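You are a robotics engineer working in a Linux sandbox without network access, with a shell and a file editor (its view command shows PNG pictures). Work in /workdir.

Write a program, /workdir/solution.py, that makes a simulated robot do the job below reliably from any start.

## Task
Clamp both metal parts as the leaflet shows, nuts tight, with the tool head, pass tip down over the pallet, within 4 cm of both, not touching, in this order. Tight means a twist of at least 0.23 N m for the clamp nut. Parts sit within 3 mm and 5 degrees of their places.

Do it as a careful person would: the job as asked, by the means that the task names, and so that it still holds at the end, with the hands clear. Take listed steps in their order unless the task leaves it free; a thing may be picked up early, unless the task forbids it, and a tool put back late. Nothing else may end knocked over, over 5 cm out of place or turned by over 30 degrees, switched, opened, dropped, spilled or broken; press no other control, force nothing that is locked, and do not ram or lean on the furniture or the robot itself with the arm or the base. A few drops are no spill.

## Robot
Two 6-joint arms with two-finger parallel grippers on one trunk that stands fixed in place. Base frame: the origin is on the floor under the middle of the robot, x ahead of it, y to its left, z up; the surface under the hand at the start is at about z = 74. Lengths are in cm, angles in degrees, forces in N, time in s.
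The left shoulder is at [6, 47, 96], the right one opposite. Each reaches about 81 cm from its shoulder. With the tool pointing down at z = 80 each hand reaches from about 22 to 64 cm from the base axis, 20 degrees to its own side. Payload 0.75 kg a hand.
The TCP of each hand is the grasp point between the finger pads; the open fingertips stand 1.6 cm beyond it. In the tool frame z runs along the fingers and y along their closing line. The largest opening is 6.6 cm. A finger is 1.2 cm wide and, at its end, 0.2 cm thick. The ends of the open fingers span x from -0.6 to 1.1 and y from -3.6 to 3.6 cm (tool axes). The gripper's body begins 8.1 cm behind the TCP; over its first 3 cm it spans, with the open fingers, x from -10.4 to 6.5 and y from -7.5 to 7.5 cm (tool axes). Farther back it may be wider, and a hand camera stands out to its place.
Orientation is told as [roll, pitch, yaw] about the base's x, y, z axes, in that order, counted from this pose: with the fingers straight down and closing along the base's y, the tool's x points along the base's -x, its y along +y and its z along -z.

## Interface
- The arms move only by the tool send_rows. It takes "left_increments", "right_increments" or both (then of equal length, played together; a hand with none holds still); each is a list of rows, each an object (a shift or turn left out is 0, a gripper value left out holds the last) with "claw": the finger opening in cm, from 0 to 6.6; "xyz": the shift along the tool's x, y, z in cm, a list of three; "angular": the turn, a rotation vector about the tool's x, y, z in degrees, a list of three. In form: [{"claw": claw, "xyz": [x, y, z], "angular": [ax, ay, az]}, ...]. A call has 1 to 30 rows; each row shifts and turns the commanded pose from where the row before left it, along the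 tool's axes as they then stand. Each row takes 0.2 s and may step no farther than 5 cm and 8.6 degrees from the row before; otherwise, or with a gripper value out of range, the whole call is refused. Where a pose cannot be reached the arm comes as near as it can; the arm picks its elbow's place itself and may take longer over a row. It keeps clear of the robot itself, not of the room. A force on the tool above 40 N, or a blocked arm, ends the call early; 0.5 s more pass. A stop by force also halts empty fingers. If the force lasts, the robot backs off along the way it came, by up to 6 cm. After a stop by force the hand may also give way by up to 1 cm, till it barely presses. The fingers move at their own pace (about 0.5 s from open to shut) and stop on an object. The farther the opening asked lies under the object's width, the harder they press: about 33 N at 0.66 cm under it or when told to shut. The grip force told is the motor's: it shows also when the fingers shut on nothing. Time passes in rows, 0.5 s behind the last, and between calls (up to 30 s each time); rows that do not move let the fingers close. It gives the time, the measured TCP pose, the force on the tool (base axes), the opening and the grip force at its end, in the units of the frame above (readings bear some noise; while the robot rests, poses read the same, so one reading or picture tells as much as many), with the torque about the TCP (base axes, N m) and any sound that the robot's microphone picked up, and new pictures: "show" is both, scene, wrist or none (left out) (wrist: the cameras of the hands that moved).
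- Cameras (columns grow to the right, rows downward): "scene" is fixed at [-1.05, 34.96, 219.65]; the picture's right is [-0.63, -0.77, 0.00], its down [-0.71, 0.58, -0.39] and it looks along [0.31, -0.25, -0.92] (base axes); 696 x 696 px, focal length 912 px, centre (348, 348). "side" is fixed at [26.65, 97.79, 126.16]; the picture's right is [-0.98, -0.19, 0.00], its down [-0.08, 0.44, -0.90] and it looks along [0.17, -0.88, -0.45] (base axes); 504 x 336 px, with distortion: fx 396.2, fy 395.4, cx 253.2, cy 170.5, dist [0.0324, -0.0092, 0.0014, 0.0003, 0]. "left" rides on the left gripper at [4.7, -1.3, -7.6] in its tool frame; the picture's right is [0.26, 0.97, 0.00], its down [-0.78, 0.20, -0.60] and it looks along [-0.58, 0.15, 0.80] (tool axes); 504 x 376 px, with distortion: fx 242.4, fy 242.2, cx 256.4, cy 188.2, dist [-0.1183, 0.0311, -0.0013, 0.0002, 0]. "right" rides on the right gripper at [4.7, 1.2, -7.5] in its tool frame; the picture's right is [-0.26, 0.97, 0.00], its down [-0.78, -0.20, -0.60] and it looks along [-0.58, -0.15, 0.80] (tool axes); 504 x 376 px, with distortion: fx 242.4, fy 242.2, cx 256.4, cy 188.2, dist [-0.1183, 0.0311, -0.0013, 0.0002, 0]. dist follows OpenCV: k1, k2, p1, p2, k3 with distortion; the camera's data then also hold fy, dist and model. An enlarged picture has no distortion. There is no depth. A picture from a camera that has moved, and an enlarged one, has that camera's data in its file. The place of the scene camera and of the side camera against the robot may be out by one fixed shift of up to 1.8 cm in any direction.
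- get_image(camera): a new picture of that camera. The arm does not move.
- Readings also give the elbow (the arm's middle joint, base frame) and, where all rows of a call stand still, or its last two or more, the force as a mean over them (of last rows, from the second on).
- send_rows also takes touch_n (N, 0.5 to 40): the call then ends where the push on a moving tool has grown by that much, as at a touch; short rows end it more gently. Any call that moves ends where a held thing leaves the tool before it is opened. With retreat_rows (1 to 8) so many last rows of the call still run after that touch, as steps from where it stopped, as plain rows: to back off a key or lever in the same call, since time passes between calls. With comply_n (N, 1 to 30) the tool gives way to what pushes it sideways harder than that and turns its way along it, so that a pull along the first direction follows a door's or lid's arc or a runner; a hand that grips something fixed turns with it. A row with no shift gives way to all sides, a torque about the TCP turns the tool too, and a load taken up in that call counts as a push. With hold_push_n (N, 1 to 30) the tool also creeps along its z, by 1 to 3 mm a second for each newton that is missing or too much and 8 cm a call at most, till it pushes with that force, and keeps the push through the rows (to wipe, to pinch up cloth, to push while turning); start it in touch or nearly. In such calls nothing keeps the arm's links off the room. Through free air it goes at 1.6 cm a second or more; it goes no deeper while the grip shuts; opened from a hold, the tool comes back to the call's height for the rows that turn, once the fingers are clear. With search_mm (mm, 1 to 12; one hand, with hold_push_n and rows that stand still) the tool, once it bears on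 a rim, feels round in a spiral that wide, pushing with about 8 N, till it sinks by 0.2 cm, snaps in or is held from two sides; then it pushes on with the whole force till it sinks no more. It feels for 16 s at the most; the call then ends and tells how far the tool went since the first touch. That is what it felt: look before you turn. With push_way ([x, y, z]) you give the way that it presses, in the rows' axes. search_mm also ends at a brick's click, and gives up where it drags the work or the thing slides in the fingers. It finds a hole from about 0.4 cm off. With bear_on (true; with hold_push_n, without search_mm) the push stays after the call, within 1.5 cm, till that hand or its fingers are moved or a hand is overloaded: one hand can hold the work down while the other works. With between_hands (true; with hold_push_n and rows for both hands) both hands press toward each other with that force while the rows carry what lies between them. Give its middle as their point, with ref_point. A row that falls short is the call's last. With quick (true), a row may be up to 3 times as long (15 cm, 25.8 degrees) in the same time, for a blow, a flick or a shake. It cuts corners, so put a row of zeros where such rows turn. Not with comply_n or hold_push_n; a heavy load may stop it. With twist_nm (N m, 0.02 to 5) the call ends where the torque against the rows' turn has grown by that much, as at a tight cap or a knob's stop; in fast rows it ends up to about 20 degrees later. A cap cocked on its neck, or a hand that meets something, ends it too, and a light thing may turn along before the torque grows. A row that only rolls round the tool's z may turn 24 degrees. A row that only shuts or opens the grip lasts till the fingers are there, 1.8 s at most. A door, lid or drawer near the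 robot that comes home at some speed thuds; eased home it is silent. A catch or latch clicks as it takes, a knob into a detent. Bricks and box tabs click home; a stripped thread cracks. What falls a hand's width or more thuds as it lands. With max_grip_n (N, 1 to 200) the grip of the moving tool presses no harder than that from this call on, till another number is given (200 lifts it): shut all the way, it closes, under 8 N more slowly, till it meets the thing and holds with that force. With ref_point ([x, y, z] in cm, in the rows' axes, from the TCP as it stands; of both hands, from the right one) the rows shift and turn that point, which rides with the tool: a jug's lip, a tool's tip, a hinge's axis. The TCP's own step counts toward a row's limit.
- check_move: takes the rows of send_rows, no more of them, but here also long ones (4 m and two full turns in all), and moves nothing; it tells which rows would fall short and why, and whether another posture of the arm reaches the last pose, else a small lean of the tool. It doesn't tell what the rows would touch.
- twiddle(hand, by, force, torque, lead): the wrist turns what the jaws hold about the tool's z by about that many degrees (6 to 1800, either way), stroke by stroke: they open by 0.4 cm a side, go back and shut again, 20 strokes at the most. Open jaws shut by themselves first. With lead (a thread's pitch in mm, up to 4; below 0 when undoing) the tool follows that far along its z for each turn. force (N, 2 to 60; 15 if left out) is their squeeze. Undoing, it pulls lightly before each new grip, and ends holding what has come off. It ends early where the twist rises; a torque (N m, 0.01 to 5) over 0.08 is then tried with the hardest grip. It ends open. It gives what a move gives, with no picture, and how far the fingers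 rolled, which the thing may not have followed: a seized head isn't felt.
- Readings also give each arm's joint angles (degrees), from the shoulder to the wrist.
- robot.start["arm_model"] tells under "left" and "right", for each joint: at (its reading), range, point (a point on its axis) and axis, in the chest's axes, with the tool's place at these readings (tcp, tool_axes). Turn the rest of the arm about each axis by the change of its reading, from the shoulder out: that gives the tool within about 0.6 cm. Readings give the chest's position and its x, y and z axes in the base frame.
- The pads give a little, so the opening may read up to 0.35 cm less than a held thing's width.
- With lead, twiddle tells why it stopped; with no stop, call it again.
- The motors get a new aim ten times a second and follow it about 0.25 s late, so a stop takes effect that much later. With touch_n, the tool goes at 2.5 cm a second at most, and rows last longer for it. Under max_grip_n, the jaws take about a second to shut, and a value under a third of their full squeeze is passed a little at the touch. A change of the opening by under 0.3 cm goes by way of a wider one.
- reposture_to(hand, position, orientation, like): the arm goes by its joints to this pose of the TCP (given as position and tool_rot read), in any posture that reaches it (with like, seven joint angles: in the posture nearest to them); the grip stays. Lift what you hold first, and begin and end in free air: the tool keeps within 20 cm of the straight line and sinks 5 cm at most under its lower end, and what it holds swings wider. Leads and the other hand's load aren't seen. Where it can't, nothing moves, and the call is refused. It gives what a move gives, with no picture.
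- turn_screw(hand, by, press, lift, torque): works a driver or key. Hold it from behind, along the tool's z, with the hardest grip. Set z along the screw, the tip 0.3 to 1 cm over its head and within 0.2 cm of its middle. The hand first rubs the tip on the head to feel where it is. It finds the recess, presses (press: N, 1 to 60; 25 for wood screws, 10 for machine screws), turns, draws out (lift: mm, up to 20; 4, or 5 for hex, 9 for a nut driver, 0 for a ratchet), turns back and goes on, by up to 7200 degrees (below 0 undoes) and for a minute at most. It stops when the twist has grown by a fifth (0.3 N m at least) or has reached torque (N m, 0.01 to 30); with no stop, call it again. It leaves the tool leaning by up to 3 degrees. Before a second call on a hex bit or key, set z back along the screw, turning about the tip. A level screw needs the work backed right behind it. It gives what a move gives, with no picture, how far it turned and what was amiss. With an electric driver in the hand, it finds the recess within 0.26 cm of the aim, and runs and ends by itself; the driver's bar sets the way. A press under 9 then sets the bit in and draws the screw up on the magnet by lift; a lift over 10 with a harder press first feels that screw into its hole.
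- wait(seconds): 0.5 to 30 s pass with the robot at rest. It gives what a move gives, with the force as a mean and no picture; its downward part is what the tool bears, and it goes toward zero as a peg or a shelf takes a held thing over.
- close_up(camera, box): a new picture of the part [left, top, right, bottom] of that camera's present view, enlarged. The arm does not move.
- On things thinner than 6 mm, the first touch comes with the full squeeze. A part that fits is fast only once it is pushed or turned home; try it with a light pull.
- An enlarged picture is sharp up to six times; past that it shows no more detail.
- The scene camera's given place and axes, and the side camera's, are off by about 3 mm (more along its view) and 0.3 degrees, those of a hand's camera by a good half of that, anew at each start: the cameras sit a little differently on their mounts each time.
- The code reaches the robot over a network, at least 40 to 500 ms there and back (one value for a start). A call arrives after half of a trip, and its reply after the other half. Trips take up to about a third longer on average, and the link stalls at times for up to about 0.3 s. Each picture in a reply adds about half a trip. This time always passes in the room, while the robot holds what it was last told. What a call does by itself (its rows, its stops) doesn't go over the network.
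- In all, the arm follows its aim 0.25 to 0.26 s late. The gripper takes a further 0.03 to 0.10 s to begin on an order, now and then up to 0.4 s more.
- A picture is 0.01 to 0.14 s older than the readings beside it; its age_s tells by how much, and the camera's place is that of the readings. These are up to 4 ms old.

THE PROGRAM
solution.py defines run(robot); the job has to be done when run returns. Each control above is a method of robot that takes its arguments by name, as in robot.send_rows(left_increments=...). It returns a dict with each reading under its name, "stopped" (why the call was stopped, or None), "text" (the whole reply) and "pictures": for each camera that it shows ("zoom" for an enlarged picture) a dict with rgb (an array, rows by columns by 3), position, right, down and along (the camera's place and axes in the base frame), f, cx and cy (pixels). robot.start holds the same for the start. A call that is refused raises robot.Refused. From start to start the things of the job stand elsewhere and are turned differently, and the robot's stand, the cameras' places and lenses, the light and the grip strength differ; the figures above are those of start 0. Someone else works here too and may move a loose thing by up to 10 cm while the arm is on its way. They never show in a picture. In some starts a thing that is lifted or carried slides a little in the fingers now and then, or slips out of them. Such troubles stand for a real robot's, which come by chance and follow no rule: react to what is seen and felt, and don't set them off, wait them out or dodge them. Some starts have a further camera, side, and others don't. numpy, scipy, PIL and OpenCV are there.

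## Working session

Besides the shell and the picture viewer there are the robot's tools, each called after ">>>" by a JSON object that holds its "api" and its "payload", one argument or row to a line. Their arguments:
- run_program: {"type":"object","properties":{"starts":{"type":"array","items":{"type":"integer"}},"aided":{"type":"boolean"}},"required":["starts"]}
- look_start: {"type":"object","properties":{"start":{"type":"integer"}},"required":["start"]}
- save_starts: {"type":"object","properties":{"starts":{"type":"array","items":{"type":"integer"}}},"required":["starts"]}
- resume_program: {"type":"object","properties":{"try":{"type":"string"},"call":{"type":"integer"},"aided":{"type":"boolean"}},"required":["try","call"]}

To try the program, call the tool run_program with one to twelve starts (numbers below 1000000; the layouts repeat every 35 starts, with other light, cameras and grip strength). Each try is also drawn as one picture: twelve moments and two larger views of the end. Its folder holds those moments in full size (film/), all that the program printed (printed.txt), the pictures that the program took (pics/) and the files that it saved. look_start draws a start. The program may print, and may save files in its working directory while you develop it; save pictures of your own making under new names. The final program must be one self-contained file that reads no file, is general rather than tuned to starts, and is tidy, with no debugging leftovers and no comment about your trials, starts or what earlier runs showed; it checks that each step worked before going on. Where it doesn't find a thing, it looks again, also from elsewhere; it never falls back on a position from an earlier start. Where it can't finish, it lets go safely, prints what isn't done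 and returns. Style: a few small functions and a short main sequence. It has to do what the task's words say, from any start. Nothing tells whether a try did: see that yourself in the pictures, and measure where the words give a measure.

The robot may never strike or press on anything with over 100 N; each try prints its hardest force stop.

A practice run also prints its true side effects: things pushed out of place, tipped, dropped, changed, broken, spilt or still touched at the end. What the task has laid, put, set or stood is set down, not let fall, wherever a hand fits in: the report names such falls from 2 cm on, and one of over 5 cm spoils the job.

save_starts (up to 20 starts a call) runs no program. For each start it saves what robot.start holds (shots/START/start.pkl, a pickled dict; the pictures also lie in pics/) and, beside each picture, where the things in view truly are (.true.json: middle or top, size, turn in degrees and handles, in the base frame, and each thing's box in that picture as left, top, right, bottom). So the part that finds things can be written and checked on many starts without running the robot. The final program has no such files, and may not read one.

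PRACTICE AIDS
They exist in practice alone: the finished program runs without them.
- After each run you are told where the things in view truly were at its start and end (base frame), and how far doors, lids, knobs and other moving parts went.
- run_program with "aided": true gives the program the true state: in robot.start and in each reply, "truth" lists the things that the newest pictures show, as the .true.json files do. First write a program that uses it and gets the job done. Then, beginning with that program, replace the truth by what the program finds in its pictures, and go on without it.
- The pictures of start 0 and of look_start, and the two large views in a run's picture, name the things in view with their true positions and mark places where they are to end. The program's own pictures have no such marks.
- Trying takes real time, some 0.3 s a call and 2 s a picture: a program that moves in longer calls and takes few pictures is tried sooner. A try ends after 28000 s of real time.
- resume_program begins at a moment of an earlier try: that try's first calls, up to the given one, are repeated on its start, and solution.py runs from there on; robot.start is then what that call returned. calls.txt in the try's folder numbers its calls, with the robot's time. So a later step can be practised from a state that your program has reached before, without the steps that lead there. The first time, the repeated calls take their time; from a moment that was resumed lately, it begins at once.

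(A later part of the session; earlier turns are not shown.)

```bash
cd /workdir; cat src/j_survey.py src/i_plan.py
```

```text
# ---------------------------------------------------------------- finding the boards, the leaflet and the things

WOOD, BLUE = np.array([0.55, 0.04]), np.array([-0.38, -0.015])
SURE, LIKELY = 0.58, 0.25


def colours(view):
    """Masks of the table's wood, of the boards' blue and of the cutter's gold."""
    tones = cv2.GaussianBlur(view.tones, (0, 0), 0.8)
    light, hue = tones[..., 0], tones[..., 1:]
    casts = [(hue - plain)[np.abs(hue[..., 0] - plain[0]) < 0.16] for plain in (WOOD, BLUE)]
    warm, green = np.moveaxis(hue - np.median(np.vstack([*casts, np.zeros((2000, 2))]), 0), -1, 0)
    wood = (np.abs(warm - 0.58) < 0.3) & (np.abs(green - 0.2 * warm + 0.07) < 0.06)
    blue = (warm < -0.2) & (np.abs(green + 0.01) < 0.04)
    light = light - np.median(np.r_[light[wood | blue], 4.8])
    return wood & (light > -0.95), blue & (light > -0.95), (warm > 0.93) & (green > 0.15) & (light > -0.6)


def chart_ground(views):
    """For each point of GRID: how many views show it as wood, as blue, and at all."""
    counts = np.zeros((3, *GRID.shape[:2]))
    for view in views:
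        masks = np.dstack([*colours(view)[:2], np.ones(view.rgb.shape[:2])]).astype(np.float32)
        kinds, seen = view.chart(masks, GRID)
        counts += np.moveaxis(kinds, -1, 0) * (seen & (angle(GRID - view.eye, -UP) < 55))
    return counts


def learn_ground(bench, views):
    """Note where the ground is bare, and how far the table reaches."""
    wood, blue, _ = chart_ground(views)
    bench.bare |= wood + blue > 0.5
    cells = cv2.findNonZero(cv2.erode((wood > 0.5).astype(np.uint8), np.ones((3, 3))) | bench.table)
    if cells is not None:
        cv2.fillConvexPoly(bench.table, cv2.convexHull(cells), 1)


def fit_in_turn(shape, place, views):
    """Fit a fixture on the table to each of the views that show most of it, and take the mean."""
    views = sorted(views, key=lambda view: -len(view.edges(shape, place)[0]))[:4]
    fits = [fit(shape, place, [view], [0.8, 0.8, 0.3, 0.5, 0.5, 2]) for view in views]
    weights = [found.support * found.count + 0.01 for found in fits]
    x, y, _, yaw = np.average([[*spot(found.place), turn_of(found.place @ inverse(place))[2]] for found in fits], 0, weights)
    support = sum(weights) / max(sum(found.count for found in fits), 1)
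    return Fit(shift(x, y, TABLE) @ turn(z=heading(axis(place, 0)) + yaw), support, 0)


def find_boards(views):
    wood, blue, seen = chart_ground(views)
    signs = (blue - wood) / np.maximum(seen, 1) * (GRID[..., 0] < 72)
    fits = []
    for _ in BOARDS:
        slab = find_slabs(signs, GRID, (20, 30), range(0, 180, 3))[0][1]
        signs[(np.abs(apply(inverse(slab), GRID)[..., :2]) < (10, 15)).all(-1)] = -1
        slab = fit_in_turn(BOARDS[0], shift(z=-BOARD / 2) @ slab, views).place
        fits.append([max((fit_in_turn(shape, slab @ turn(z=yaw), views) for yaw in (0, 180)),
                         key=lambda found: found.support) for shape in BOARDS])
    pair = max([fits[0][0], fits[1][1]], [fits[1][0], fits[0][1]], key=lambda pair: pair[0].support + pair[1].support)
    note('boards', *(np.r_[spot(f.place)[:2], heading(axis(f.place, 0)), f.support] for f in pair), np.array([[f.support for f in r] for r in fits]).ravel())
    return [(part, found.place) for shape, found in zip(BOARDS, pair) if found.support > 0.25 for part in (PLATE, shape)]


def find_leaflet(views):
    wood, blue, seen = chart_ground(views)
    signs = np.where(wood + blue > 0.5, -1, np.minimum(seen, 1)) * (GRID[..., 0] > 50) * (np.abs(GRID[..., 1]) < 45)
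    score, slab = find_slabs(signs * (1 - (GRID[..., 0] - 50) / 80), GRID, (19.3, 42), range(-15, 16, 2))[0]
    found = fit_in_turn(LEAFLET, slab @ shift(-9.65, 0, -BOARD / 2), views)
    note('leaflet', score, spot(slab), spot(found.place), heading(axis(found.place, 0)), found.support)
    return [(LEAFLET, found.place)] if score > 0.1 else []


def unexplained(bench, view):
    """1 where something lies on the ground, -1 on the ground, and 0 off the table or behind what is known."""
    wood, blue, _ = colours(view)
    pixels = np.stack(np.meshgrid(*map(np.arange, view.size)), -1)
    on_table = on_grid(bench.table, view.on_level(pixels, TABLE))
    return np.where(wood | blue, -1, on_table.astype(np.float32)) * view.open_pixels(2)


def silhouette(view, shape, place):
    """Weights for a picture of signs: plus on the shape's top, minus round it. Its sides mirror the ground."""
    mask = view.outline(shape, place)
    whole, top = np.minimum(mask, 1), mask == 2
    size = 2 * round(0.35 * view.f / length(spot(place) - view.eye)) + 1
    rim = cv2.dilate(whole, cv2.getStructuringElement(cv2.MORPH_ELLIPSE, (size, size))) - whole
    return (0.5 * top / max(top.sum(), 1) - 0.5 * rim / max(rim.sum(), 1)).astype(np.float32)


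def guesses(bench, view, signs, point):
    """For each way that a part can rest: where its silhouette lies best in the picture. Best first."""
    small = view.scaled(9 * length(point - view.eye) / view.f)
    signs = cv2.resize(signs, tuple(small.size), interpolation=cv2.INTER_AREA)
    found = []
    for kind in PARTS:
        for place in pose(point) @ kind.lies:
            middle = apply(place, kind.middle)
            weights = silhouette(small.centred(middle, 24 * kind.radius + 14), kind.shape, place)
            _, score, _, pixel = cv2.minMaxLoc(cv2.filter2D(signs, -1, weights, borderType=cv2.BORDER_CONSTANT))
            level = bench.floor.level(small.on_level(pixel, middle[2]))
            found.append((score, kind, pose(small.on_level(pixel, middle[2] + level - point[2]) - middle) @ place))
    return sorted(found, key=lambda guess: -guess[0])


def likeness(view, signs, kind, found):
    """How sure it is that this fit shows such a thing, from its edges, its silhouette and how much of it shows."""
    weights = silhouette(view, kind.shape, found.place)
    cover = np.sum(weights * signs) / max(np.sum(np.abs(weights * signs)), 0.6)
    return found.support * cover * min(1, view.sees(apply(found.place, kind.points)).mean() / 0.9) ** 2


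def identify(bench, view, point):
    """The part that best explains what lies near this point of the ground, or None."""
    signs, things = unexplained(bench, view), []
    for score, kind, place in guesses(bench, view, signs, point):
        alike = sum(thing.kind is kind and abs(thing.place[2, 2] - place[2, 2]) < 0.5 for thing in things)
        if score > 0.25 and alike < (4 if kind.radius > 2.5 else 2) and len(things) < 16:
            found = fit(kind.shape, place, [view], kind.spread(place, 0.4), apply(place, kind.middle), WIDE_REACHES)
            things.append(Thing(kind, found.place, likeness=likeness(view, signs, kind, found)))
    best = max(things, key=lambda thing: thing.likeness, default=None)
    if best is None or best.likeness < LIKELY:
        return None
    ray = best.middle - view.eye
    best.place = pose(ray / ray[2] * bench.floor.settling(apply(best.place, best.kind.points))) @ best.place
    return best


def find_tool(bench, view):
    """The tool head, known by its golden cutter, or None."""
    count, _, sizes, middles = cv2.connectedComponentsWithStats(colours(view)[2].astype(np.uint8))
    cutter = middles[1 + sizes[1:, 4].argmax()] if count > 1 else view.centre
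    point = view.on_level(cutter, TABLE + 2)
    scale = view.f / length(point - view.eye)
    if count < 2 or sizes[1:, 4].max() < 0.2 * scale ** 2 or not on_grid(bench.table, point):
        return None
    starts = []
    for yaw, tilt in itertools.product(range(0, 360, 6), (90, 78)):
        turned = turn(z=yaw) @ turn(y=tilt)
        height = bench.floor.level(point + apply(turned, (0, 0, 7.5))) + 2.3 - apply(turned, (0, 0, 7))[2]
        place = pose(view.on_level(cutter, height)) @ turned @ shift(z=-1.5)
        starts += [(score, moved_in_view(view, place, pixels))
                   for score, pixels in best_shifts(TOOL.shape, place, view, round(0.9 * scale))]
    fits = [fit(TOOL.shape, place, [view], TOOL.spread(place, 0.5), apply(place, TOOL.middle), REACHES)
            for _, place in sorted(starts, key=lambda start: -start[0])[:5]]
    things = [Thing(TOOL, found.place, likeness=1.5 * found.support * view.sees(apply(found.place, TOOL.points)).mean())
              for found in fits]
    return max(things, key=lambda thing: thing.likeness, default=None)


def blobs(bench, view):
    """Points of the ground with something on them, each with the radius that this takes up."""
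    shapes = cv2.morphologyEx((unexplained(bench, view) > 0).astype(np.uint8), cv2.MORPH_OPEN, np.ones((5, 5)))
    found = []
    for contour in cv2.findContours(shapes, cv2.RETR_EXTERNAL, cv2.CHAIN_APPROX_SIMPLE)[0]:
        corners = view.on_level(contour[:, 0], TABLE + 1.5)[:, :2].astype(np.float32)
        (x, y), radius = cv2.minEnclosingCircle(corners)
        point = np.array([x, y, bench.floor.level(np.array([x, y]))])
        if cv2.contourArea(corners) > 0.3 and radius < 14 and angle(point - view.eye, -UP) < 40:
            found.append((point, radius))
    return found


def overlap(one, other):
    """Whether two things lie in each other."""
    return any(a.kind.shape.gap(apply(inverse(a.place) @ b.place, b.kind.core)).min() < 0
               for a, b in ((one, other), (other, one)))


def admit(bench, thing):
    """Put a thing on the list, unless one that was made out better lies there."""
    rivals = [other for other in bench.things
              if other.place is not None and (overlap(thing, other) or thing.kind is other.kind is TOOL)]
    if all(other.likeness < thing.likeness and not other.fitted for other in rivals):
        bench.things = [other for other in bench.things if other not in rivals] + [thing]


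def forget_gone(bench, view):
    """Strike off the things in whose place the view shows bare ground."""
    signs = unexplained(bench, view)
    for thing in bench.loose():
        if view.sees(apply(thing.place, thing.kind.points)).all():
            mask = cv2.dilate(view.outline(thing.kind.shape, thing.place), np.ones((9, 9))) > 0
            if mask.any() and signs[mask].mean() < -0.96:
                note('gone', thing.kind.name, thing.middle)
                bench.things.remove(thing)


def look_closely(bench, arm, centre, radius):
    """Make out the things round a point of the ground."""
    doubtful = [thing for thing in bench.loose() if thing.kind is not TOOL or thing.likeness < SURE]
    view = arm.look(frame(centre + UP, max(radius, 2.5) + 1.5), bench.blockers(0.1, *doubtful))
    for _ in range(3):
        thing = identify(bench, view, centre)
        note('blob', centre, radius, *((thing.kind.name, thing.middle, thing.likeness) if thing else ()), view=view, items=[(thing.kind.shape, thing.place)] if thing else [])
        if thing is None:
            return
        admit(bench, thing)
        view.blockers.append((thing.kind.shape, thing.place, 0.1))
        if not any(length((other - centre)[:2]) < radius for other, _ in blobs(bench, view)):
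            return


def go_and_view(bench, arm, point, reach, twist=None):
    """Bring the open hand's camera over a point. False if it can't get there."""
    goal = viewpoint(arm, point, reach, bench.relief(), twist)
    if goal is not None:
        take_turn(bench, arm)
        travel(arm, goal, bench.relief(), claw=OPEN)
    return goal is not None


def arm_for(bench, point):
    """The arm on a point's side, or the one that is over the middle already."""
    return max(bench.arms, key=lambda arm: point[1] * arm.sign + 8 * (arm.tool[1, 3] * arm.sign < 42))


def scan(bench, arm, point, reach=32, twist=None):
    """Look over the ground round a point, and closely at each thing there that is not known for sure."""
    if not go_and_view(bench, arm, point, reach, twist):
        return
    past_fingers = apply(arm.tool @ arm.mount, [(-20, -24, 30), (20, -24, 30), (0, 4, 30)])
    view = arm.look(past_fingers, bench.blockers(0.1, *bench.loose()))
    learn_ground(bench, [view])
    forget_gone(bench, view)
    tool = find_tool(bench, view)
    note('survey', point, tool.likeness if tool else '', view=view, items=[(TOOL.shape, tool.place)] if tool else [])
    if tool is not None:
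        admit(bench, tool)
        view.blockers += [(TOOL.shape, tool.place, 0.1)] if tool.likeness > SURE else []
    for centre, radius in blobs(bench, view):
        if not any(thing.likeness > SURE and length((thing.middle - centre)[:2]) + radius < thing.kind.radius + 1
                   for thing in bench.loose()):
            look_closely(bench, arm, centre, radius)


def scan_about(bench, point, twist=None):
    scan(bench, arm_for(bench, point), np.array([*point[:2], TABLE]), 28, twist)


def scan_deck(bench, kind, x):
    """Look over a stretch of the pallet's deck for a thing of this kind. Only its edges tell it from the metal."""
    point = apply(bench.pallet, (x, 0, DECK))
    arm = arm_for(bench, point)
    if not go_and_view(bench, arm, point, 24) or not sight_pallet(bench, arm):
        return
    view, relief = arm.look(frame(point, 8.5), bench.blockers(0.1)), bench.relief()
    points = apply(bench.pallet, np.mgrid[x - 6:x + 6:0.25, -6.5:6.5:0.25, :1].reshape(3, -1).T + DECK * UP)
    moves = pose(points[np.abs(relief.over(points, relief.sure)) < 0.3] - point)
    starts = sorted((best_move(kind.shape, place, view.unblocked(), moves) for place in pose(point) @ kind.lies),
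                    key=lambda start: -start[0])
    fits = [fit(kind.shape, place, [view], kind.spread(place, 0.3), apply(place, kind.middle)) for _, place in starts[:8]]
    thing = max((Thing(kind, found.place, found.support * view.sees(apply(found.place, kind.points)).mean())
                 for found in fits), key=lambda thing: thing.likeness)
    note('deck', kind.name, thing.likeness, thing.middle, view=view, items=[(kind.shape, thing.place)])
    if thing.likeness > 0.45:
        admit(bench, thing)


def learn_bench(bench):
    """Find the pallet, learn the hands on it, and find the boards and the leaflet."""
    first, views = locate_pallet(bench), []
    for arm in sorted(bench.arms, key=lambda arm: arm is not first):
        learn_hand(bench, arm)
        if arm is first:
            bench.move_pallet(arm.misreading.drop_base_offset() @ bench.pallet)
        for x, y in ((52, 4), (53, 22), (51, 42), (36, 44), (36, 26)):
            goal = viewpoint(arm, (x, y * arm.sign, TABLE), 38, bench.relief())
            if goal is not None:
                travel(arm, goal, bench.relief())
                views.append(arm.look(None, bench.blockers(0.1)))
                note('overview', x, y, view=views[-1])
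    learn_ground(bench, views)
    bench.fixtures += find_boards(views) + find_leaflet(views)
    bench.floor = Relief(bench.fixtures)


def survey(bench, offset=0.0, twist=None):
    """Look over all the ground in reach for loose things."""
    for arm in sorted(bench.arms, key=lambda arm: arm.tool[1, 3] * arm.sign):
        for row, y in enumerate((6, 22, 38, 54)):
            for x in (31, 44, 57, 68)[::(-1) ** row]:
                point = np.array([x + offset / 2, (y + offset) * arm.sign, TABLE])
                if x < 60 or bench.floor.over(point, bench.floor.height) > -3:
                    scan(bench, arm, point, twist=twist and twist * arm.sign)
    for thing in sorted(bench.loose(), key=lambda thing: thing.middle[1] * -arm.sign):
        if thing.likeness < 0.42 and thing in bench.things:
            scan_about(bench, thing.middle)


# ---------------------------------------------------------------- choosing hands, grasps and stops on the way

MOVE_COST = 3.0


def tool_costs(arm, kind, tools, widths, relief, headroom=4.0, most_lean=63, most_slope=100):
    """How bad each of these poses is for taking or leaving a thing, with a straight rise above it."""
    costs = np.full(len(tools), np.inf)
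    lean, slant = angle(axis(tools, 2), -UP), np.abs(90 - angle(axis(tools, 1), UP))
    span = length(apply(tools, (0, 0, -WRIST)) - arm.shoulder)
    sight = angle(tools[:, :3, :3] @ unit(PINCH - spot(arm.mount)), -UP)
    chosen = np.flatnonzero((lean < most_lean) & (slant < 36) & (sight < most_slope) & (span < SPAN + 2))
    if not len(chosen):
        return costs
    costs[chosen] = np.maximum(*(strain(arm, shift(z=z) @ tools[chosen], kind.weight) for z in (0, headroom)))
    costs += (lean / 32) ** 2 + (slant / 14) ** 2 + (np.maximum(sight - 35, 0) / 40) ** 2
    for width in np.unique(widths):
        chosen = np.flatnonzero(np.isfinite(costs) & (widths == width))
        tight, wide = (relief.clearance(tools[chosen], min(width + more, OPEN)) for more in (0.6, 1.8))
        room = relief.over(apply(tools[chosen], body_points(width)), relief.wide).min(-1)
        costs[chosen] += np.select([(tight < -0.6) | (room < 0.4), tight < 0], [np.inf, 4 - 40 * tight]) + 1.5 * (wide < 0)
        costs[chosen] += np.clip(2.2 - room, 0, 2) ** 2 + np.abs(arm.joints(tools[chosen])[:, 5]) / 600
    return costs


@dataclass
class Goal:
    """The poses that a thing is to be brought to in one grasp, with the free way up from them, and how far the
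    fingers and the camera may point away from straight down there."""
    places: list
    headroom: float = 4.0
    most_lean: float = 63
    most_slope: float = 100


def leaving_costs(bench, kind, goal, relief):
    """For each arm and grasp: the least cost of holding the thing at the goal."""
    widths = np.repeat(kind.widths, len(kind.symmetries))
    costs = [np.max([tool_costs(arm, kind, (place @ kind.symmetries @ kind.grasps[:, None]).reshape(-1, 4, 4), widths,
                                relief, goal.headroom, goal.most_lean, goal.most_slope) for place in goal.places], 0) for arm in bench.arms]
    return np.reshape(costs, (-1, len(kind.symmetries))).min(1)


def taking_costs(bench, thing, relief):
    """For each arm and grasp: the least cost of taking the thing where it lies, and the tool's pose for that."""
    kind = thing.kind
    tools = thing.place @ kind.symmetries @ kind.grasps[:, None, None] @ SLANTED[:, None]
    tools = tools.reshape(len(kind.grasps), -1, 4, 4)
    widths = np.repeat(kind.widths, tools.shape[1])
    costs = np.repeat(kind.costs, len(kind.symmetries), 1)
    for missed in bench.misses:
        if length(spot(missed) - thing.middle) < kind.radius + 3:
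            costs += 3 * np.exp(-(turn_between(missed, tools) / 30) ** 2 - (distance(missed, tools) / 2) ** 2)
    costs = np.vstack([costs + tool_costs(arm, kind, tools.reshape(-1, 4, 4), widths, relief).reshape(costs.shape)
                       for arm in bench.arms])
    return costs.min(1), tools[np.arange(len(costs)) % len(tools), costs.argmin(1)]


def free_spots(bench, relief, radius, middle=(38, 0), count=10):
    """Roomy spots on the table or on a board, first those near the middle."""
    cells = np.stack(np.meshgrid(*map(np.arange, relief.CELLS), indexing='ij'), -1)
    points = np.dstack([relief.CORNER + relief.STEP * cells, relief.height])
    bare = on_grid(cv2.morphologyEx(bench.bare.astype(np.uint8), cv2.MORPH_CLOSE, np.ones((7, 7))) & bench.table, points)
    flats = (bare & (np.abs(relief.height - level) < 0.2) for level in (TABLE, TABLE + BOARD))
    room = sum(cv2.distanceTransform(flat, cv2.DIST_L2, 5) for flat in flats)[::2, ::2].ravel() * relief.STEP
    points = points[::2, ::2].reshape(-1, 3)
    worth = np.minimum(room - radius, 3) - length((points[:, :2] - middle) * (0.12, 0.2))
    worth[(room < radius + 0.8) | (points[:, 0] > 64) | (np.abs(points[:, 1]) > 60)] = -np.inf
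    spots = []
    while len(spots) < count and np.isfinite(worth.max()):
        spots.append(points[worth.argmax()])
        worth[length(points - spots[-1]) < 3.5 + len(spots)] = -np.inf
    return spots


def stopovers(bench, kind, relief, lying, *where):
    """Poses in which the thing can be put down to be taken up anew."""
    return [pose(point) @ turn(z=yaw) @ rest for point in free_spots(bench, relief, min(kind.radius, 5), *where)
            for rest in kind.rests[:2 if lying else 1] for yaw in kind.yaws(rest)[::2]
            if relief.over(apply(pose(point) @ turn(z=yaw) @ rest, kind.points), relief.wide).min() > -0.1]


@dataclass
class Move:
    """One carry: the arm, the tool's pose for taking, the width it grips, and the stopover (None for the goal)."""
    cost: float
    arm: Arm
    tool: np.ndarray
    width: float
    stopover: np.ndarray


def plan_move(bench, thing, goal):
    """The first carry of the cheapest series that brings the thing to the goal."""
    kind, relief = thing.kind, bench.relief(thing)
    thing.place = shift(z=bench.floor.settling(apply(thing.place, kind.points))) @ thing.place
    taking, tools = taking_costs(bench, thing, relief)
    onward = leaving_costs(bench, kind, goal, relief)
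    targets = [None] * len(onward)
    if (taking + onward).min() > MOVE_COST + taking.min() + onward.min():
        upright = (thing.place @ kind.symmetries)[:, 2, 2].max() > 0.8
        poses = stopovers(bench, kind, relief, not upright)
        costs = np.reshape([leaving_costs(bench, kind, Goal([place]), relief) for place in poses], (-1, len(onward)))
        for _ in range(3 if poses else 0):
            via = costs + (costs + np.tile(kind.costs[:, 0], 2) + onward).min(1)[:, None] + MOVE_COST
            targets = [poses[k] if better else old
                       for k, better, old in zip(via.argmin(0), via.min(0) < onward, targets)]
            onward = np.minimum(onward, via.min(0))
    best = np.argmin(taking + onward)
    return Move((taking + onward)[best], bench.arms[best // len(kind.grasps)], tools[best],
                kind.widths[best % len(kind.grasps)], targets[best])


def seat_goal(bench, seat):
    return Goal([bench.pallet @ seat.place], seat.entry + 3, 47)


def pass_goal(bench, places=PASS):
    return Goal([bench.pallet @ place for place in places], 3, 85, 68)
```

```bash
cd /workdir; cat src/e_arm.py src/f_bench.py
```

```text
# ---------------------------------------------------------------- arms

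UPPER_ARM, FOREARM, WRIST, CRANK = 30.59, 30.0, 19.97, 11.3
LIMITS = np.array([[-170, 170], [-100, 69.2], [34, 165], [-120, 120], [10, 122], [-171, 171]])
MOUNTS = {'left': pose((4.712, -1.251, -7.471)) @ turn(-31.168, -23.956, 72.464),
          'right': pose((4.727, 1.252, -7.599)) @ turn(-25.667, -33.353, 100.806)}
OPEN, TRUNK, SPAN = 6.6, 18.0, 59.4


def tool_at(shoulder, joints):
    """The tool's pose. The joints: waist, shoulder, elbow, forearm roll, wrist pitch, twist."""
    waist, lift, bend, roll, pitch, twist = np.moveaxis(joints, -1, 0)
    elbow = pose(shoulder) @ turn(z=waist) @ turn(y=lift + CRANK - 90) @ shift(x=UPPER_ARM) @ turn(y=bend - CRANK)
    return elbow @ shift(x=FOREARM) @ turn(x=roll) @ turn(y=pitch) @ shift(x=WRIST) @ turn(x=twist) @ turn(y=90)


def posture(shoulder, tool):
    """The joints' angles, axes and places for a pose of the tool; beyond its reach the elbow is straight."""
    x, y, z = (axis(tool, k) for k in range(3))
    wrist = spot(tool) - WRIST * z
    arm = wrist - shoulder
    span = length(arm)
    slope = np.arcsin(arm[..., 2] / span)
    upper, fore = (np.arccos(np.clip((a * a + span * span - b * b) / (2 * a * span), -1, 1))
                   for a, b in ((UPPER_ARM, FOREARM), (FOREARM, UPPER_ARM)))
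    out = unit(arm * (1, 1, 0))
    side = np.cross(UP, out)
    forearm = out * np.cos(fore - slope)[..., None] - UP * np.sin(fore - slope)[..., None]
    joints = stack(heading(arm), 90 - CRANK - np.degrees(slope + upper), np.degrees(upper + fore) + CRANK,
                   np.degrees(np.arctan2(dot(z, side), -dot(z, np.cross(forearm, side)))), angle(z, forearm),
                   np.degrees(np.arctan2(dot(forearm, y), -dot(forearm, x))))
    axes = stack(UP, side, side, forearm, unit(np.cross(forearm, z)), z)
    return joints, axes, stack(shoulder, shoulder, wrist - FOREARM * forearm, wrist, wrist, wrist)


def effort(joints, weight):
    """The shoulder's load, with this weight in the hand, as a share of what its motor surely lifts."""
    elbow = UPPER_ARM * np.sin(np.radians(joints[..., 1] + CRANK))
    wrist = elbow + FOREARM * np.sin(np.radians(joints[..., 1] + joints[..., 2]))
    tool = tool_at(0 * UP, joints * (0, 1, 1, 1, 1, 1))[..., 0, 3]
    return (0.32 * elbow + 0.33 * wrist + (0.2 + 0.042 * weight) * tool) / 44.5


def steering(shoulder, read, motion, point, weights, limits):
    """The change of the joints, within limits, that comes nearest to a small motion, with weights on how far the
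    point is then off. The shoulder only goes down."""
    _, axes, pivots = posture(shoulder, read)
    slopes = np.vstack([np.radians(np.cross(axes, point[:, None] - pivots, axis=0)), axes])
    wanted, weights = np.r_[apply(motion, point) - point, turn_of(motion)], np.r_[weights, 1, 1, 1]
    bounds = np.multiply(limits, (-1, 0, -1, -1, -1, -1)) - 1e-6, limits
    return lsq_linear(weights[:, None] * slopes, weights * wanted, bounds, method='bvls').x


def read_pose(reply, side):
    rotation = Rotation.from_euler('xyz', reply[side + '_tool_rot'], degrees=True).as_matrix()
    return pose(reply[side + '_position'], rotation @ np.diag([-1.0, 1.0, -1.0]))


class Misreading:
    """How the hand truly lies against its reading. A Kalman filter learns it from views of the pallet.

    Its state: turns about the joints' axes at the tool, offsets of the joints, of the base and of the tool,
    and a rest that holds only near the pose of the last view.
    """
    SPREAD = np.array([1, 1.5, 1.5, 3.5, 1.5, 1.5] + [0.3] * 6 + [2, 2, 0.4, 0.4, 0.4, 3]
                      + [0.15] * 3 + [0.3] * 3 + [0.15] * 3 + [0.4] * 3)
    MIDDLE = np.array([45.0, 0.0, 80.0])

    def __init__(self, shoulder):
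        self.shoulder, self.last = shoulder, np.eye(4)
        self.state, self.doubt = np.zeros(30), np.diag(self.SPREAD ** 2)

    def nearness(self, read):
        return np.exp(-distance(read, self.last) / 25 - turn_between(read, self.last) / 90)

    def slopes(self, read, nearness):
        _, axes, points = posture(self.shoulder, read)
        swing = np.radians(np.cross(axes, spot(read)[..., None] - points, axis=-2))
        own, none = read[..., :3, :3], 0 * read[..., :3, :3]
        same = none + np.eye(3)
        lever = np.radians(np.cross(same, (spot(read) - self.MIDDLE)[..., None], axis=-2))
        near = same * np.asarray(nearness)[..., None, None]
        return np.block([[0 * axes, swing, same, lever, own, none, near, none],
                         [axes, axes, none, same, none, own, none, near]])

    def true(self, read):
        return about(spot(read), self.slopes(read, self.nearness(read)) @ self.state) @ read

    def reading(self, true, rounds=3):
        read = true
        for _ in range(rounds):
            read = read @ inverse(self.true(read)) @ true
        return read

    def spread(self, read):
        """How unsure the true pose is: three shifts and three turns."""
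        nearness = self.nearness(read)
        slopes = self.slopes(read, nearness)
        return np.sqrt(np.diag(slopes @ self.doubt @ slopes.T) + (1 - nearness ** 2) * self.SPREAD[24:] ** 2)

    def drop_base_offset(self):
        """Forget the base's offset along the table, and tell how all that was seen moves with that."""
        offset = self.state[12:18] * (1, 1, 0, 0, 0, 1)
        self.state[12:18] -= offset
        return inverse(about(self.MIDDLE, offset))

    def learn(self, read, true, information, pivot):
        """Take in that the hand truly lay there; the information is about its motion round the pivot."""
        keep = np.r_[np.ones(24), np.full(6, self.nearness(read))]
        self.state, self.last = self.state * keep, read
        self.doubt = self.doubt * np.outer(keep, keep) + np.diag((1 - keep ** 2) * self.SPREAD ** 2)
        believed = self.true(read)
        miss = np.r_[spot(true) - spot(believed), turn_of(true @ inverse(believed))]
        carry = np.eye(6)
        carry[:3, 3:] = np.radians(np.cross(np.eye(3), pivot - spot(believed))).T
        noise = np.linalg.inv(carry.T @ information @ carry + 1e-3 * np.eye(6)) + np.diag([0.02] * 3 + [0.06] * 3) ** 2
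        slopes = self.slopes(read, 1.0)
        gain = self.doubt @ slopes.T @ np.linalg.inv(slopes @ self.doubt @ slopes.T + noise)
        self.state, self.doubt = self.state + gain @ miss, self.doubt - gain @ slopes @ self.doubt


class Arm:
    """One arm with its gripper and camera. aim and read are poses as the robot tells them, tool is the true one, and
    weight is that of the thing in the hand."""

    def __init__(self, robot, side):
        self.robot, self.side = robot, side
        self.sign = 1 if side == 'left' else -1
        self.shoulder = np.array([6.0, 47.0 * self.sign, 96.0])
        self.misreading, self.mount = Misreading(self.shoulder), MOUNTS[side]
        self.lens = robot.start['pictures'][side]
        self.weight = 0.0
        self.take(robot.start)
        self.aim, self.slack = self.read, np.zeros(6)
        self.told_mount = inverse(self.read) @ camera_of(self.lens)

    def take(self, reply):
        self.reply, self.read = reply, read_pose(reply, self.side)
        self.width, self.squeeze = reply[self.side + '_grip_width'], reply[self.side + '_finger_force']
        if self.width < 1 or self.squeeze < 10:
            self.weight = 0.0

    @property
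    def tool(self):
        return self.misreading.true(self.read)

    def joints(self, read):
        return posture(self.shoulder, read)[0]

    def lag(self, joints, slack):
        """How far the joints trail their aims; slack runs from -1 to 1 with the way they last moved."""
        load = length((spot(tool_at(self.shoulder, joints)) - self.shoulder)[..., :2])[..., None] / 20 - 1.55
        bias = np.array([0, 0, 0.1, 0, -0.1, 0]) + load * np.array([0, -0.55, 0, 0, 0, 0])
        band = np.array([0.17, 0.8, 0.35, 0.08, 0.15, 0.08]) + load * np.array([0, 0.3, 0, 0, 0, 0])
        return bias + slack * band + self.weight * (slack * (0, 0.06, 0, 0, 0, 0) - np.array([0, 0.14, 0.06, 0, 0.03, 0]))

    def send(self, rows, aim, **options):
        """Send rows that end at this aim. Tells why the arm did not get there, if it did not."""
        self.take(self.robot.send_rows(**{self.side + '_increments': rows}, **options))
        stopped = self.reply['stopped'] or ('out of reach' if 'out of reach' in self.reply['text'] else None)
        note('STOP', self.side, stopped[:110], spot(self.read)) if stopped else None
        self.aim, self.slack = (self.read, np.zeros(6)) if stopped else (aim, self.slack)
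        return stopped

    def play(self, aims, claw=None):
        """Send the arm through these aims, with the fingers set anew at the outset if an opening is given."""
        steps = []
        for before, after in zip([self.aim, *aims], aims):
            count = int(max(distance(before, after) / 4.8, turn_between(before, after) / 8.3)) + 1
            steps.extend(blend(before, after, np.arange(1, count + 1) / count))
        for first in range(0, len(steps), 30):
            batch = np.array(steps[first:first + 30])
            moves = inverse(np.array([self.aim, *batch[:-1]])) @ batch
            rows = [{'xyz': spot(move).tolist(), 'angular': turn_of(move).tolist()} for move in moves]
            if claw is not None:
                rows[0]['claw'] = float(np.clip(claw, 0, OPEN))
            stopped = self.send(rows, batch[-1])
            if stopped:
                return stopped
        return None

    def stretched(self, joints):
        """Whether the friction of shoulder and elbow, where they turn opposite ways, would read as a collision."""
        return joints[2] < 54 + 6 * self.weight

    def stairs(self, joints):
        """The joints' path, on which a stretched arm turns shoulder and elbow by turns, first the one that lifts."""
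        for before, after in zip(joints, joints[1:]):
            change = (after - before)[1:3]
            if change.prod() >= 0 or not self.stretched(np.minimum(before, after)):
                yield after
                continue
            steps = np.linspace(before, after, int(np.min(np.abs(change) / (2.2, 4.4))) + 2)
            for start, end in zip(steps, steps[1:]):
                corner = (start + end) / 2
                lift = np.abs(end - start)[1:3] / 2
                yield corner - (0, *lift, 0, -lift.sum() * np.cos(np.radians(corner[3])), 0)
                yield end

    def spared(self, path):
        """The joints along a path of readings, with elbow and wrist standing in for a shoulder too laden to lift."""
        joints = self.joints(np.array([self.read, *path]))
        for before, after, goal in zip(joints, joints[1:], path):
            if after[1] < before[1] and effort(before, self.weight) > 1:
                start = tool_at(self.shoulder, before)
                after[:] = before + steering(self.shoulder, start, goal @ inverse(start), spot(start), (6, 6, 10),
                                             (6, 0, 8, 8, 10, 10))
        return joints

    def follow(self, path, claw=None):
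        """Move through free air along a path of readings, leading each joint by its friction."""
        joints = self.spared(path)
        joints[1:, 2] = np.maximum(joints[1:, 2], LIMITS[2, 0] - 6)
        marks, before, aims = joints[0], joints[0], []
        for now in self.stairs(joints):
            moved = np.abs(now - marks) > 0.07
            slack, marks = np.where(moved, np.sign(now - marks), self.slack), np.where(moved, now, marks)
            if slack[1] * slack[2] < 0 and self.stretched(now):
                busy, idle = (1, 2) if abs(now - before)[1] > abs(now - before)[2] else (2, 1)
                self.slack[idle] = slack[idle] = 0.3 * slack[busy]
                aims += [before + self.lag(before, self.slack)] * 2
            self.slack, before = slack, now
            aims.append(now + self.lag(now, slack))
        stopped = self.play(tool_at(self.shoulder, np.array(aims + aims[-1:])), claw)
        if not stopped:
            self.aim = self.aim_to_stay()
        return stopped

    def aim_to_stay(self):
        """The aim that goes with the present reading while nothing touches the hand."""
        joints = self.joints(self.read)
        return tool_at(self.shoulder, joints + self.lag(joints, self.slack))

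    def push(self):
        """How far the hand is held up over its aim; each cm makes about 5 N."""
        return self.aim_to_stay()[2, 3] - self.aim[2, 3]

    def twisting(self):
        """The torque, in N m, that the hand puts on what it turns clockwise."""
        return -dot(self.reply[self.side + '_wrist_torque'], axis(self.read, 2))

    def relax(self):
        self.slack = np.zeros(6)
        self.play([self.aim_to_stay()] * 2)

    def nudge(self, goal, point):
        """Move towards a pose close by, so that above all this point, which rides with the tool, gets there.

        The wrist does it, with the shoulder for the way down, as a joint that turns back first has to take up its
        play. The elbow is kept taut against a push from below.
        """
        joints = self.joints(self.read)
        limits = (0, 2, 0, 2, 2, 4) if joints[4] > 30 else (2, 2, 0, 0, 2, 4)
        change = steering(self.shoulder, self.read, goal @ inverse(self.tool), point, (30, 30, 12), limits)
        slack = np.where(np.abs(change) > 0.05, np.sign(change), self.slack)
        slack[1:3] = 1
        change += self.lag(joints, slack) - self.lag(joints, self.slack)
        self.slack = slack
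        return self.play([tool_at(self.shoulder, self.joints(self.aim) + change)] * 2)

    def grip(self, width):
        self.play([self.aim] * 3, width)

    def roll(self, twist, step=23.5, claw=None, **options):
        """Turn the last joint to this angle, once the fingers have got to their opening if one is given."""
        degrees = twist - self.joints(self.aim)[5]
        count = int(abs(degrees) / step) + 1
        rows = [{'claw': claw}] * (claw is not None) + [{'angular': [0, 0, degrees / count]}] * count
        return self.send(rows + [{'xyz': [0, 0, 0]}] * 2, self.aim @ turn(z=degrees), **options)

    def swing(self, start, end, step=3.5):
        """Readings on the way that the joints take from one pose to another, the height changing evenly."""
        joints = self.joints(np.array([start, end]))
        shares = np.linspace(0, 1, 41)
        poses = tool_at(self.shoulder, joints[0] + np.outer(shares, joints[1] - joints[0]))
        pace = max(distance(poses[:-1], poses[1:]).max() / step, turn_between(poses[:-1], poses[1:]).max() / 7.5)
        count = int(40 * pace) + 1
        shares = np.arange(1, count + 1) / count
        poses = tool_at(self.shoulder, joints[0] + np.outer(shares, joints[1] - joints[0]))
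        poses[:, 2, 3] = start[2, 3] + shares * (end[2, 3] - start[2, 3])
        return poses

    def look(self, points=None, blockers=()):
        """A picture that these points fill, or the whole view."""
        size = np.array(self.lens['rgb'].shape[1::-1], float)
        low, high = np.zeros(2), size
        if points is not None:
            local = apply(inverse(self.tool @ self.mount), points)
            flat = local[:, :2] / np.maximum(local[:, 2:], 1)
            flat *= 1 + self.lens['dist'][0] * np.minimum(dot(flat, flat), 1)[:, None]
            pixels = np.clip(flat * self.lens['f'] + (self.lens['cx'], self.lens['cy']), 0, size)
            half = size / 2 * np.clip(np.max(np.ptp(pixels, axis=0) / size), 0.2, 1)
            low = np.clip((pixels.min(0) + pixels.max(0)) / 2 - half, 0, size - 2 * half)
            high = low + 2 * half
        picture = self.robot.close_up(camera=self.side, box=[int(c) for c in (*low, *high)])['pictures']['zoom']
        self.read = camera_of(picture) @ inverse(self.told_mount)
        return View(picture, self.tool @ self.mount, [(hand_shape(self.width), self.tool, 0.1), *blockers])


# ---------------------------------------------------------------- the bench and moving over it

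GRID = stack(np.arange(15, 100, 0.5)[:, None], np.arange(-80, 80, 0.5)[None], TABLE + BOARD / 2)


def on_grid(chart, points):
    """The values that a chart of GRID has at these points."""
    cells = np.clip(np.rint(2 * (points - GRID[0, 0])[..., :2]), 0, np.array(chart.shape) - 1).astype(int)
    return chart[cells[..., 0], cells[..., 1]]


class Relief:
    """The height of what stands on the table: finely for the fingers, and with more room for the rest."""
    CORNER, STEP, CELLS = np.array([10.0, -85.0]), 0.25, np.array([380, 680])

    def __init__(self, placed):
        self.height = np.full(self.CELLS, TABLE, np.float32)
        for shape, place in placed:
            for corners, planes in zip(shape.corners, shape.solids):
                self.add(apply(place, corners), planes @ inverse(place))
        self.fine, self.wide = (cv2.dilate(self.height, cv2.getStructuringElement(cv2.MORPH_ELLIPSE, (n, n)))
                                for n in (3, 11))
        self.sure = cv2.erode(self.height, np.ones((5, 5)))

    def add(self, corners, planes):
        low, high = self.cell(corners.min(0)), self.cell(corners.max(0)) + 1
        xs, ys = (self.CORNER[k] + self.STEP * np.arange(low[k], high[k]) for k in (0, 1))
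        rest = stack(xs[:, None], ys[None], 1) @ planes[:, [0, 1, 3]].T - 0.08
        ups = planes[:, 2]
        top = np.min(-rest[..., ups > 0.05] / ups[ups > 0.05], -1, initial=corners[:, 2].max())
        inside = (rest + top[..., None] * ups < 0.01).all(-1)
        patch = self.height[low[0]:high[0], low[1]:high[1]]
        patch[inside] = np.maximum(patch, top)[inside]

    def cell(self, points):
        return np.clip(np.rint((points[..., :2] - self.CORNER) / self.STEP).astype(int), 0, self.CELLS - 1)

    def level(self, point):
        """The height of the table or the board under a point."""
        return min(self.height[tuple(self.cell(point))], TABLE + BOARD)

    def over(self, points, layer):
        cells = self.cell(points)
        return points[..., 2] - layer[cells[..., 0], cells[..., 1]]

    def settling(self, points):
        """How far these points have to rise so that they neither float nor lie in the ground."""
        ground = np.minimum([self.sure, self.wide], TABLE + DECK)
        return np.clip(0, *(-self.over(points, layer).min() for layer in ground))

    def clearance(self, tools, width):
        """How far the hand stands over what is under it."""
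        return np.minimum(self.over(apply(tools, finger_points(width)), self.fine).min(-1),
                          self.over(apply(tools, body_points(width)), self.wide).min(-1) - 0.7)


def round_section(width, back, count):
    corners = finger_section(width, back)
    return np.linspace(corners, np.roll(corners, 1, axis=1), count, endpoint=False).reshape(-1, 3)


def finger_points(width):
    return np.vstack([round_section(width, back, 2 + (back > 2)) for back in (0, 0.5, 1.1, 1.8, 2.6, 3.5)])


def body_points(width):
    blocks = [(np.linspace(-2, 3.5, 3), np.linspace(-7.5, 7.5, 8), (-8.1,)), ((5, 6.5), (-3, -1, 1, 3), (-7.2, -10)),
              (np.linspace(-11, -4, 4), np.linspace(-4, 4, 5), (-10.2,)), ((-11, 4), (-4, 0, 4), (-14.2, -19))]
    return np.vstack([round_section(width, back, 2) for back in (5, 7)]
                     + [list(itertools.product(*block)) for block in blocks])


class Bench:
    """All that is known: the arms, the pallet's pose, the fixtures as shapes with poses, and the things.

    floor is the fixtures' relief; table and bare chart the table's top and where that was seen bare; misses
    are the tool's poses in which a grasp failed.
    """

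    def __init__(self, arms):
        self.arms, self.pallet, self.floor = arms, None, None
        self.fixtures, self.things, self.misses = [], [], []
        self.table, self.bare = np.zeros(GRID.shape[:2], np.uint8), np.zeros(GRID.shape[:2], bool)

    def loose(self, kind=None):
        return [thing for thing in self.things if kind in (None, thing.kind) and thing.place is not None and not thing.fitted]

    def placed(self, *without):
        return self.fixtures + [(thing.kind.shape, thing.place) for thing in self.things
                                if thing not in without and thing.place is not None]

    def blockers(self, margin, *without):
        return [(shape, place, margin) for shape, place in self.placed(*without) if shape is not PLATE]

    def relief(self, *without):
        return Relief(self.placed(*without))

    def move_pallet(self, place):
        """Take in that the pallet, with all that is fitted to it, stands about there."""
        place = pose((*spot(place)[:2], TABLE)) @ turn(z=heading(axis(place, 0)))
        for thing in self.things:
            if thing.fitted:
                thing.place = place @ inverse(self.pallet) @ thing.place
        self.fixtures = [(PALLET, place)] + self.fixtures[1:]
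        self.pallet, self.floor = place, Relief(self.fixtures)


def frame(centre, radius):
    """Points that frame a ball in a picture."""
    return centre + radius * np.vstack([np.eye(3), -np.eye(3)])


def stance(arm, point, lean=0.0, twist=0.0):
    """The tool at a point, pointing down but for its lean away from the shoulder."""
    point = np.asarray(point, float)
    return pose(point) @ turn(z=heading(point - arm.shoulder)) @ turn(y=180 - lean) @ turn(z=twist)


def strain(arm, tools, weight=0.0):
    """How awkward these poses are for the arm: nothing in the middle of its ranges, infinite out of them."""
    reads = arm.misreading.reading(tools, 1)
    joints = arm.joints(reads)
    room = np.minimum(joints - LIMITS[:, 0], LIMITS[:, 1] - joints) / (10, 12, 10, 40, 22, 40)
    spare = SPAN - 0.4 * weight - length(apply(reads, (0, 0, -WRIST)) - arm.shoulder)
    rear = apply(tools, [(0, 0, -WRIST), (-10, 0, -12), (6, 0, -9), (0, -7, -9), (0, 7, -9)])[..., 0].min(-1)
    room = np.concatenate([room, stack(spare / 4.5, (rear - TRUNK) / 3)], -1)
    cramp = np.maximum(1 - room, 0)
    burden = 40 * np.maximum(effort(joints, weight) - 0.98, 0)
    return np.where(room.min(-1) > 0, np.sum(cramp ** 2 + 7 * cramp ** 6, -1) + burden, np.inf)


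def line(start, end, step):
    count = int(max(distance(start, end) / step, turn_between(start, end) / (2.2 * step))) + 1
    return blend(start, end, np.arange(1, count + 1) / count)


def raised(tool, height):
    return shift(z=max(0.0, height - tool[2, 3])) @ tool


def way_to(arm, goal, relief, points):
    """Readings on the way up, across and down to a goal, just high enough for these points of the tool to pass."""
    start, end = arm.read, arm.misreading.reading(goal)
    lowest = TABLE + 6.5 * (length((spot(end) - spot(start))[:2]) > 6)
    for height in np.arange(min(start[2, 3], end[2, 3]), 118, 1.0):
        first, last = raised(start, height), raised(end, height)
        probe = arm.misreading.true(arm.swing(first, last, 1.5))
        swept = apply(probe, points)
        if relief.over(swept, relief.wide).min() > 1.2 and swept[..., 2].min() > lowest:
            up = [*line(start, first, 3), first] if distance(start, first) > 0.1 else []
            down = [last, *line(last, end, 2.5)] if distance(last, end) > 0.1 else []
            return up, [*arm.swing(first, last), *down]
    raise Failed('there is no free way for the hand')


def draw_in(arm, relief, points):
    """Raise the hand with the elbow and fold it in with the wrist till the shoulder can lift its load, and lift it."""
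    now, shares = arm.joints(arm.read), np.arange(1, 17) / 16
    changes = np.array(list(itertools.product([0], [0], range(-35, -4, 5), range(-80, 81, 20), range(0, 101, 10),
                                              range(-120, 121, 40))))
    changes = changes[((now + changes > LIMITS[:, 0]) & (now + changes < LIMITS[:, 1]))[:, 2:].all(1)]
    ends = now + changes
    tilts = angle(axis(inverse(tool_at(arm.shoulder, ends)), 2), axis(inverse(arm.read), 2))
    costs = 100 * np.maximum(effort(ends, arm.weight) - 0.97, 0) + length(changes) / 100 + tilts / 60
    costs += np.maximum(48 - ends[:, 2], 0) / 10
    least = np.minimum(relief.over(apply(arm.tool, points), relief.wide).min() - 0.3 + 8 * shares, 1.5)
    for change in changes[np.argsort(costs)[:800]]:
        path = now + change * np.minimum(np.outer(shares, (1, 1, 2, 1, 1, 1)), 1)
        probe = arm.misreading.true(tool_at(arm.shoulder, path))
        if (relief.over(apply(probe, points), relief.wide).min(-1) > least).all():
            lifts = np.linspace((0, -3, 0, 0, 0, 0), (0, -12, 0, 0, 0, 0), 4)
            lifts = np.vstack([lifts, lifts[-1] + np.linspace((0, -3, 5, 0, 0, 0), (0, -12, 20, 0, 0, 0), 4)])
            note('DRAW IN', now, change, effort(now, arm.weight), effort(now + change, arm.weight))
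            arm.follow(tool_at(arm.shoulder, np.vstack([path, path[-1] + lifts])))
            return
    raise Failed(f'the {arm.side} arm does not lift its load')


def travel(arm, goal, relief, load=np.zeros((0, 3)), claw=None):
    """Go to the goal over all that stands on the way, with a load's points in the hand or the fingers set anew."""
    width = arm.width
    points = np.vstack([finger_points(max(width, claw or 0)), body_points(max(width, claw or 0)), load])
    for _ in range(3):
        up, onward = way_to(arm, goal, relief, points)
        if (arm.spared(up + onward)[1:] - arm.joints(np.array(up + onward)))[:, 1].max() > 5:
            draw_in(arm, relief, points)
            up, onward = way_to(arm, goal, relief, points)
        if up and claw is not None and abs(claw - arm.width) > 0.2:
            stopped = arm.follow(up) or arm.follow(onward, claw)
        else:
            stopped = arm.follow(up + onward, claw)
        if len(load) and abs(arm.width - width) > 0.45:
            raise Failed('the load slipped out')
        if not stopped:
            return
        easier = stance(arm, arm.shoulder + 45 * unit((spot(arm.read) - arm.shoulder) * (2, 1, 0)))
        arm.follow(line(arm.read, pose(3 * UP + 2 * unit(spot(easier) - spot(arm.read))) @ arm.read, 1.0))
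    raise Failed(f'the {arm.side} arm is stopped on its way')


def glide(arm, goal, step=0.6, claw=None):
    """Go straight to a goal close by."""
    if arm.follow(line(arm.read, arm.misreading.reading(goal), step), claw):
        rise(arm, 2.5)
        raise Failed(f'the {arm.side} hand is stopped')


def rise(arm, way, claw=None):
    """Draw the hand off upwards."""
    goal = backed_off(arm.read, way)
    for _ in range(3):
        if not arm.follow(line(arm.read, goal, 1.0), claw):
            return


def backed_off(tool, way):
    """The tool moved up by this way, square to the line that the fingers close on."""
    across = axis(tool, 1)
    return pose(way * unit(UP - across * across[2])) @ tool


def settle(arm, goal, point):
    """Come down to a goal in small steps, or till the hand touches. Tells how far a point of the tool is then off."""
    glide(arm, backed_off(goal, 0.7))
    for gap in (0.25, 0, 0):
        arm.nudge(backed_off(goal, gap), apply(arm.tool, point))
        miss, touches = apply(arm.tool, point) - apply(goal, point), arm.push() > 0.55
        if touches:
            arm.relax()
        if touches or length(miss[:2]) < 0.07 and miss[2] < 0.12:
            break
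    note('settled', miss, turn_of(arm.tool @ inverse(goal)), 'TOUCH' if touches else '')
    return length(miss)


def park(bench, arm):
    goal = stance(arm, (28, 52 * arm.sign, 100))
    if distance(arm.tool, goal) > 5:
        travel(arm, goal, bench.relief())


def take_turn(bench, arm):
    """Get the other arm out of this one's way."""
    for other in bench.arms:
        if other is not arm and other.tool[1, 3] * other.sign < 42:
            park(bench, other)


def viewpoint(arm, point, reach, relief, twist=None, lean=None):
    """A pose from which the camera sees the point past the fingers, from this far and as steeply as it can."""
    leans, twists = (grid.ravel() for grid in np.meshgrid(np.arange(-25, 56, 5.0), np.arange(-135, 136, 15.0)))
    ray = arm.mount[:3, :3] @ unit([0, -0.45, 1])
    tools = stance(arm, point, leans, twists) @ pose(-spot(arm.mount) - reach * ray)
    cost = angle(tools[:, :3, :3] @ ray, -UP) / 20 if lean is None else np.abs(leans - lean) / 10
    cost += np.abs(twists - 15 * arm.sign) / 150 if twist is None else np.abs(twists - twist) / 20
    room = relief.over(apply(tools, np.vstack([finger_points(OPEN), body_points(OPEN)])), relief.wide).min(-1)
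    cost += strain(arm, tools) + np.where(room > 2, 0, np.inf)
    return tools[cost.argmin()] if np.isfinite(cost.min()) else None
```

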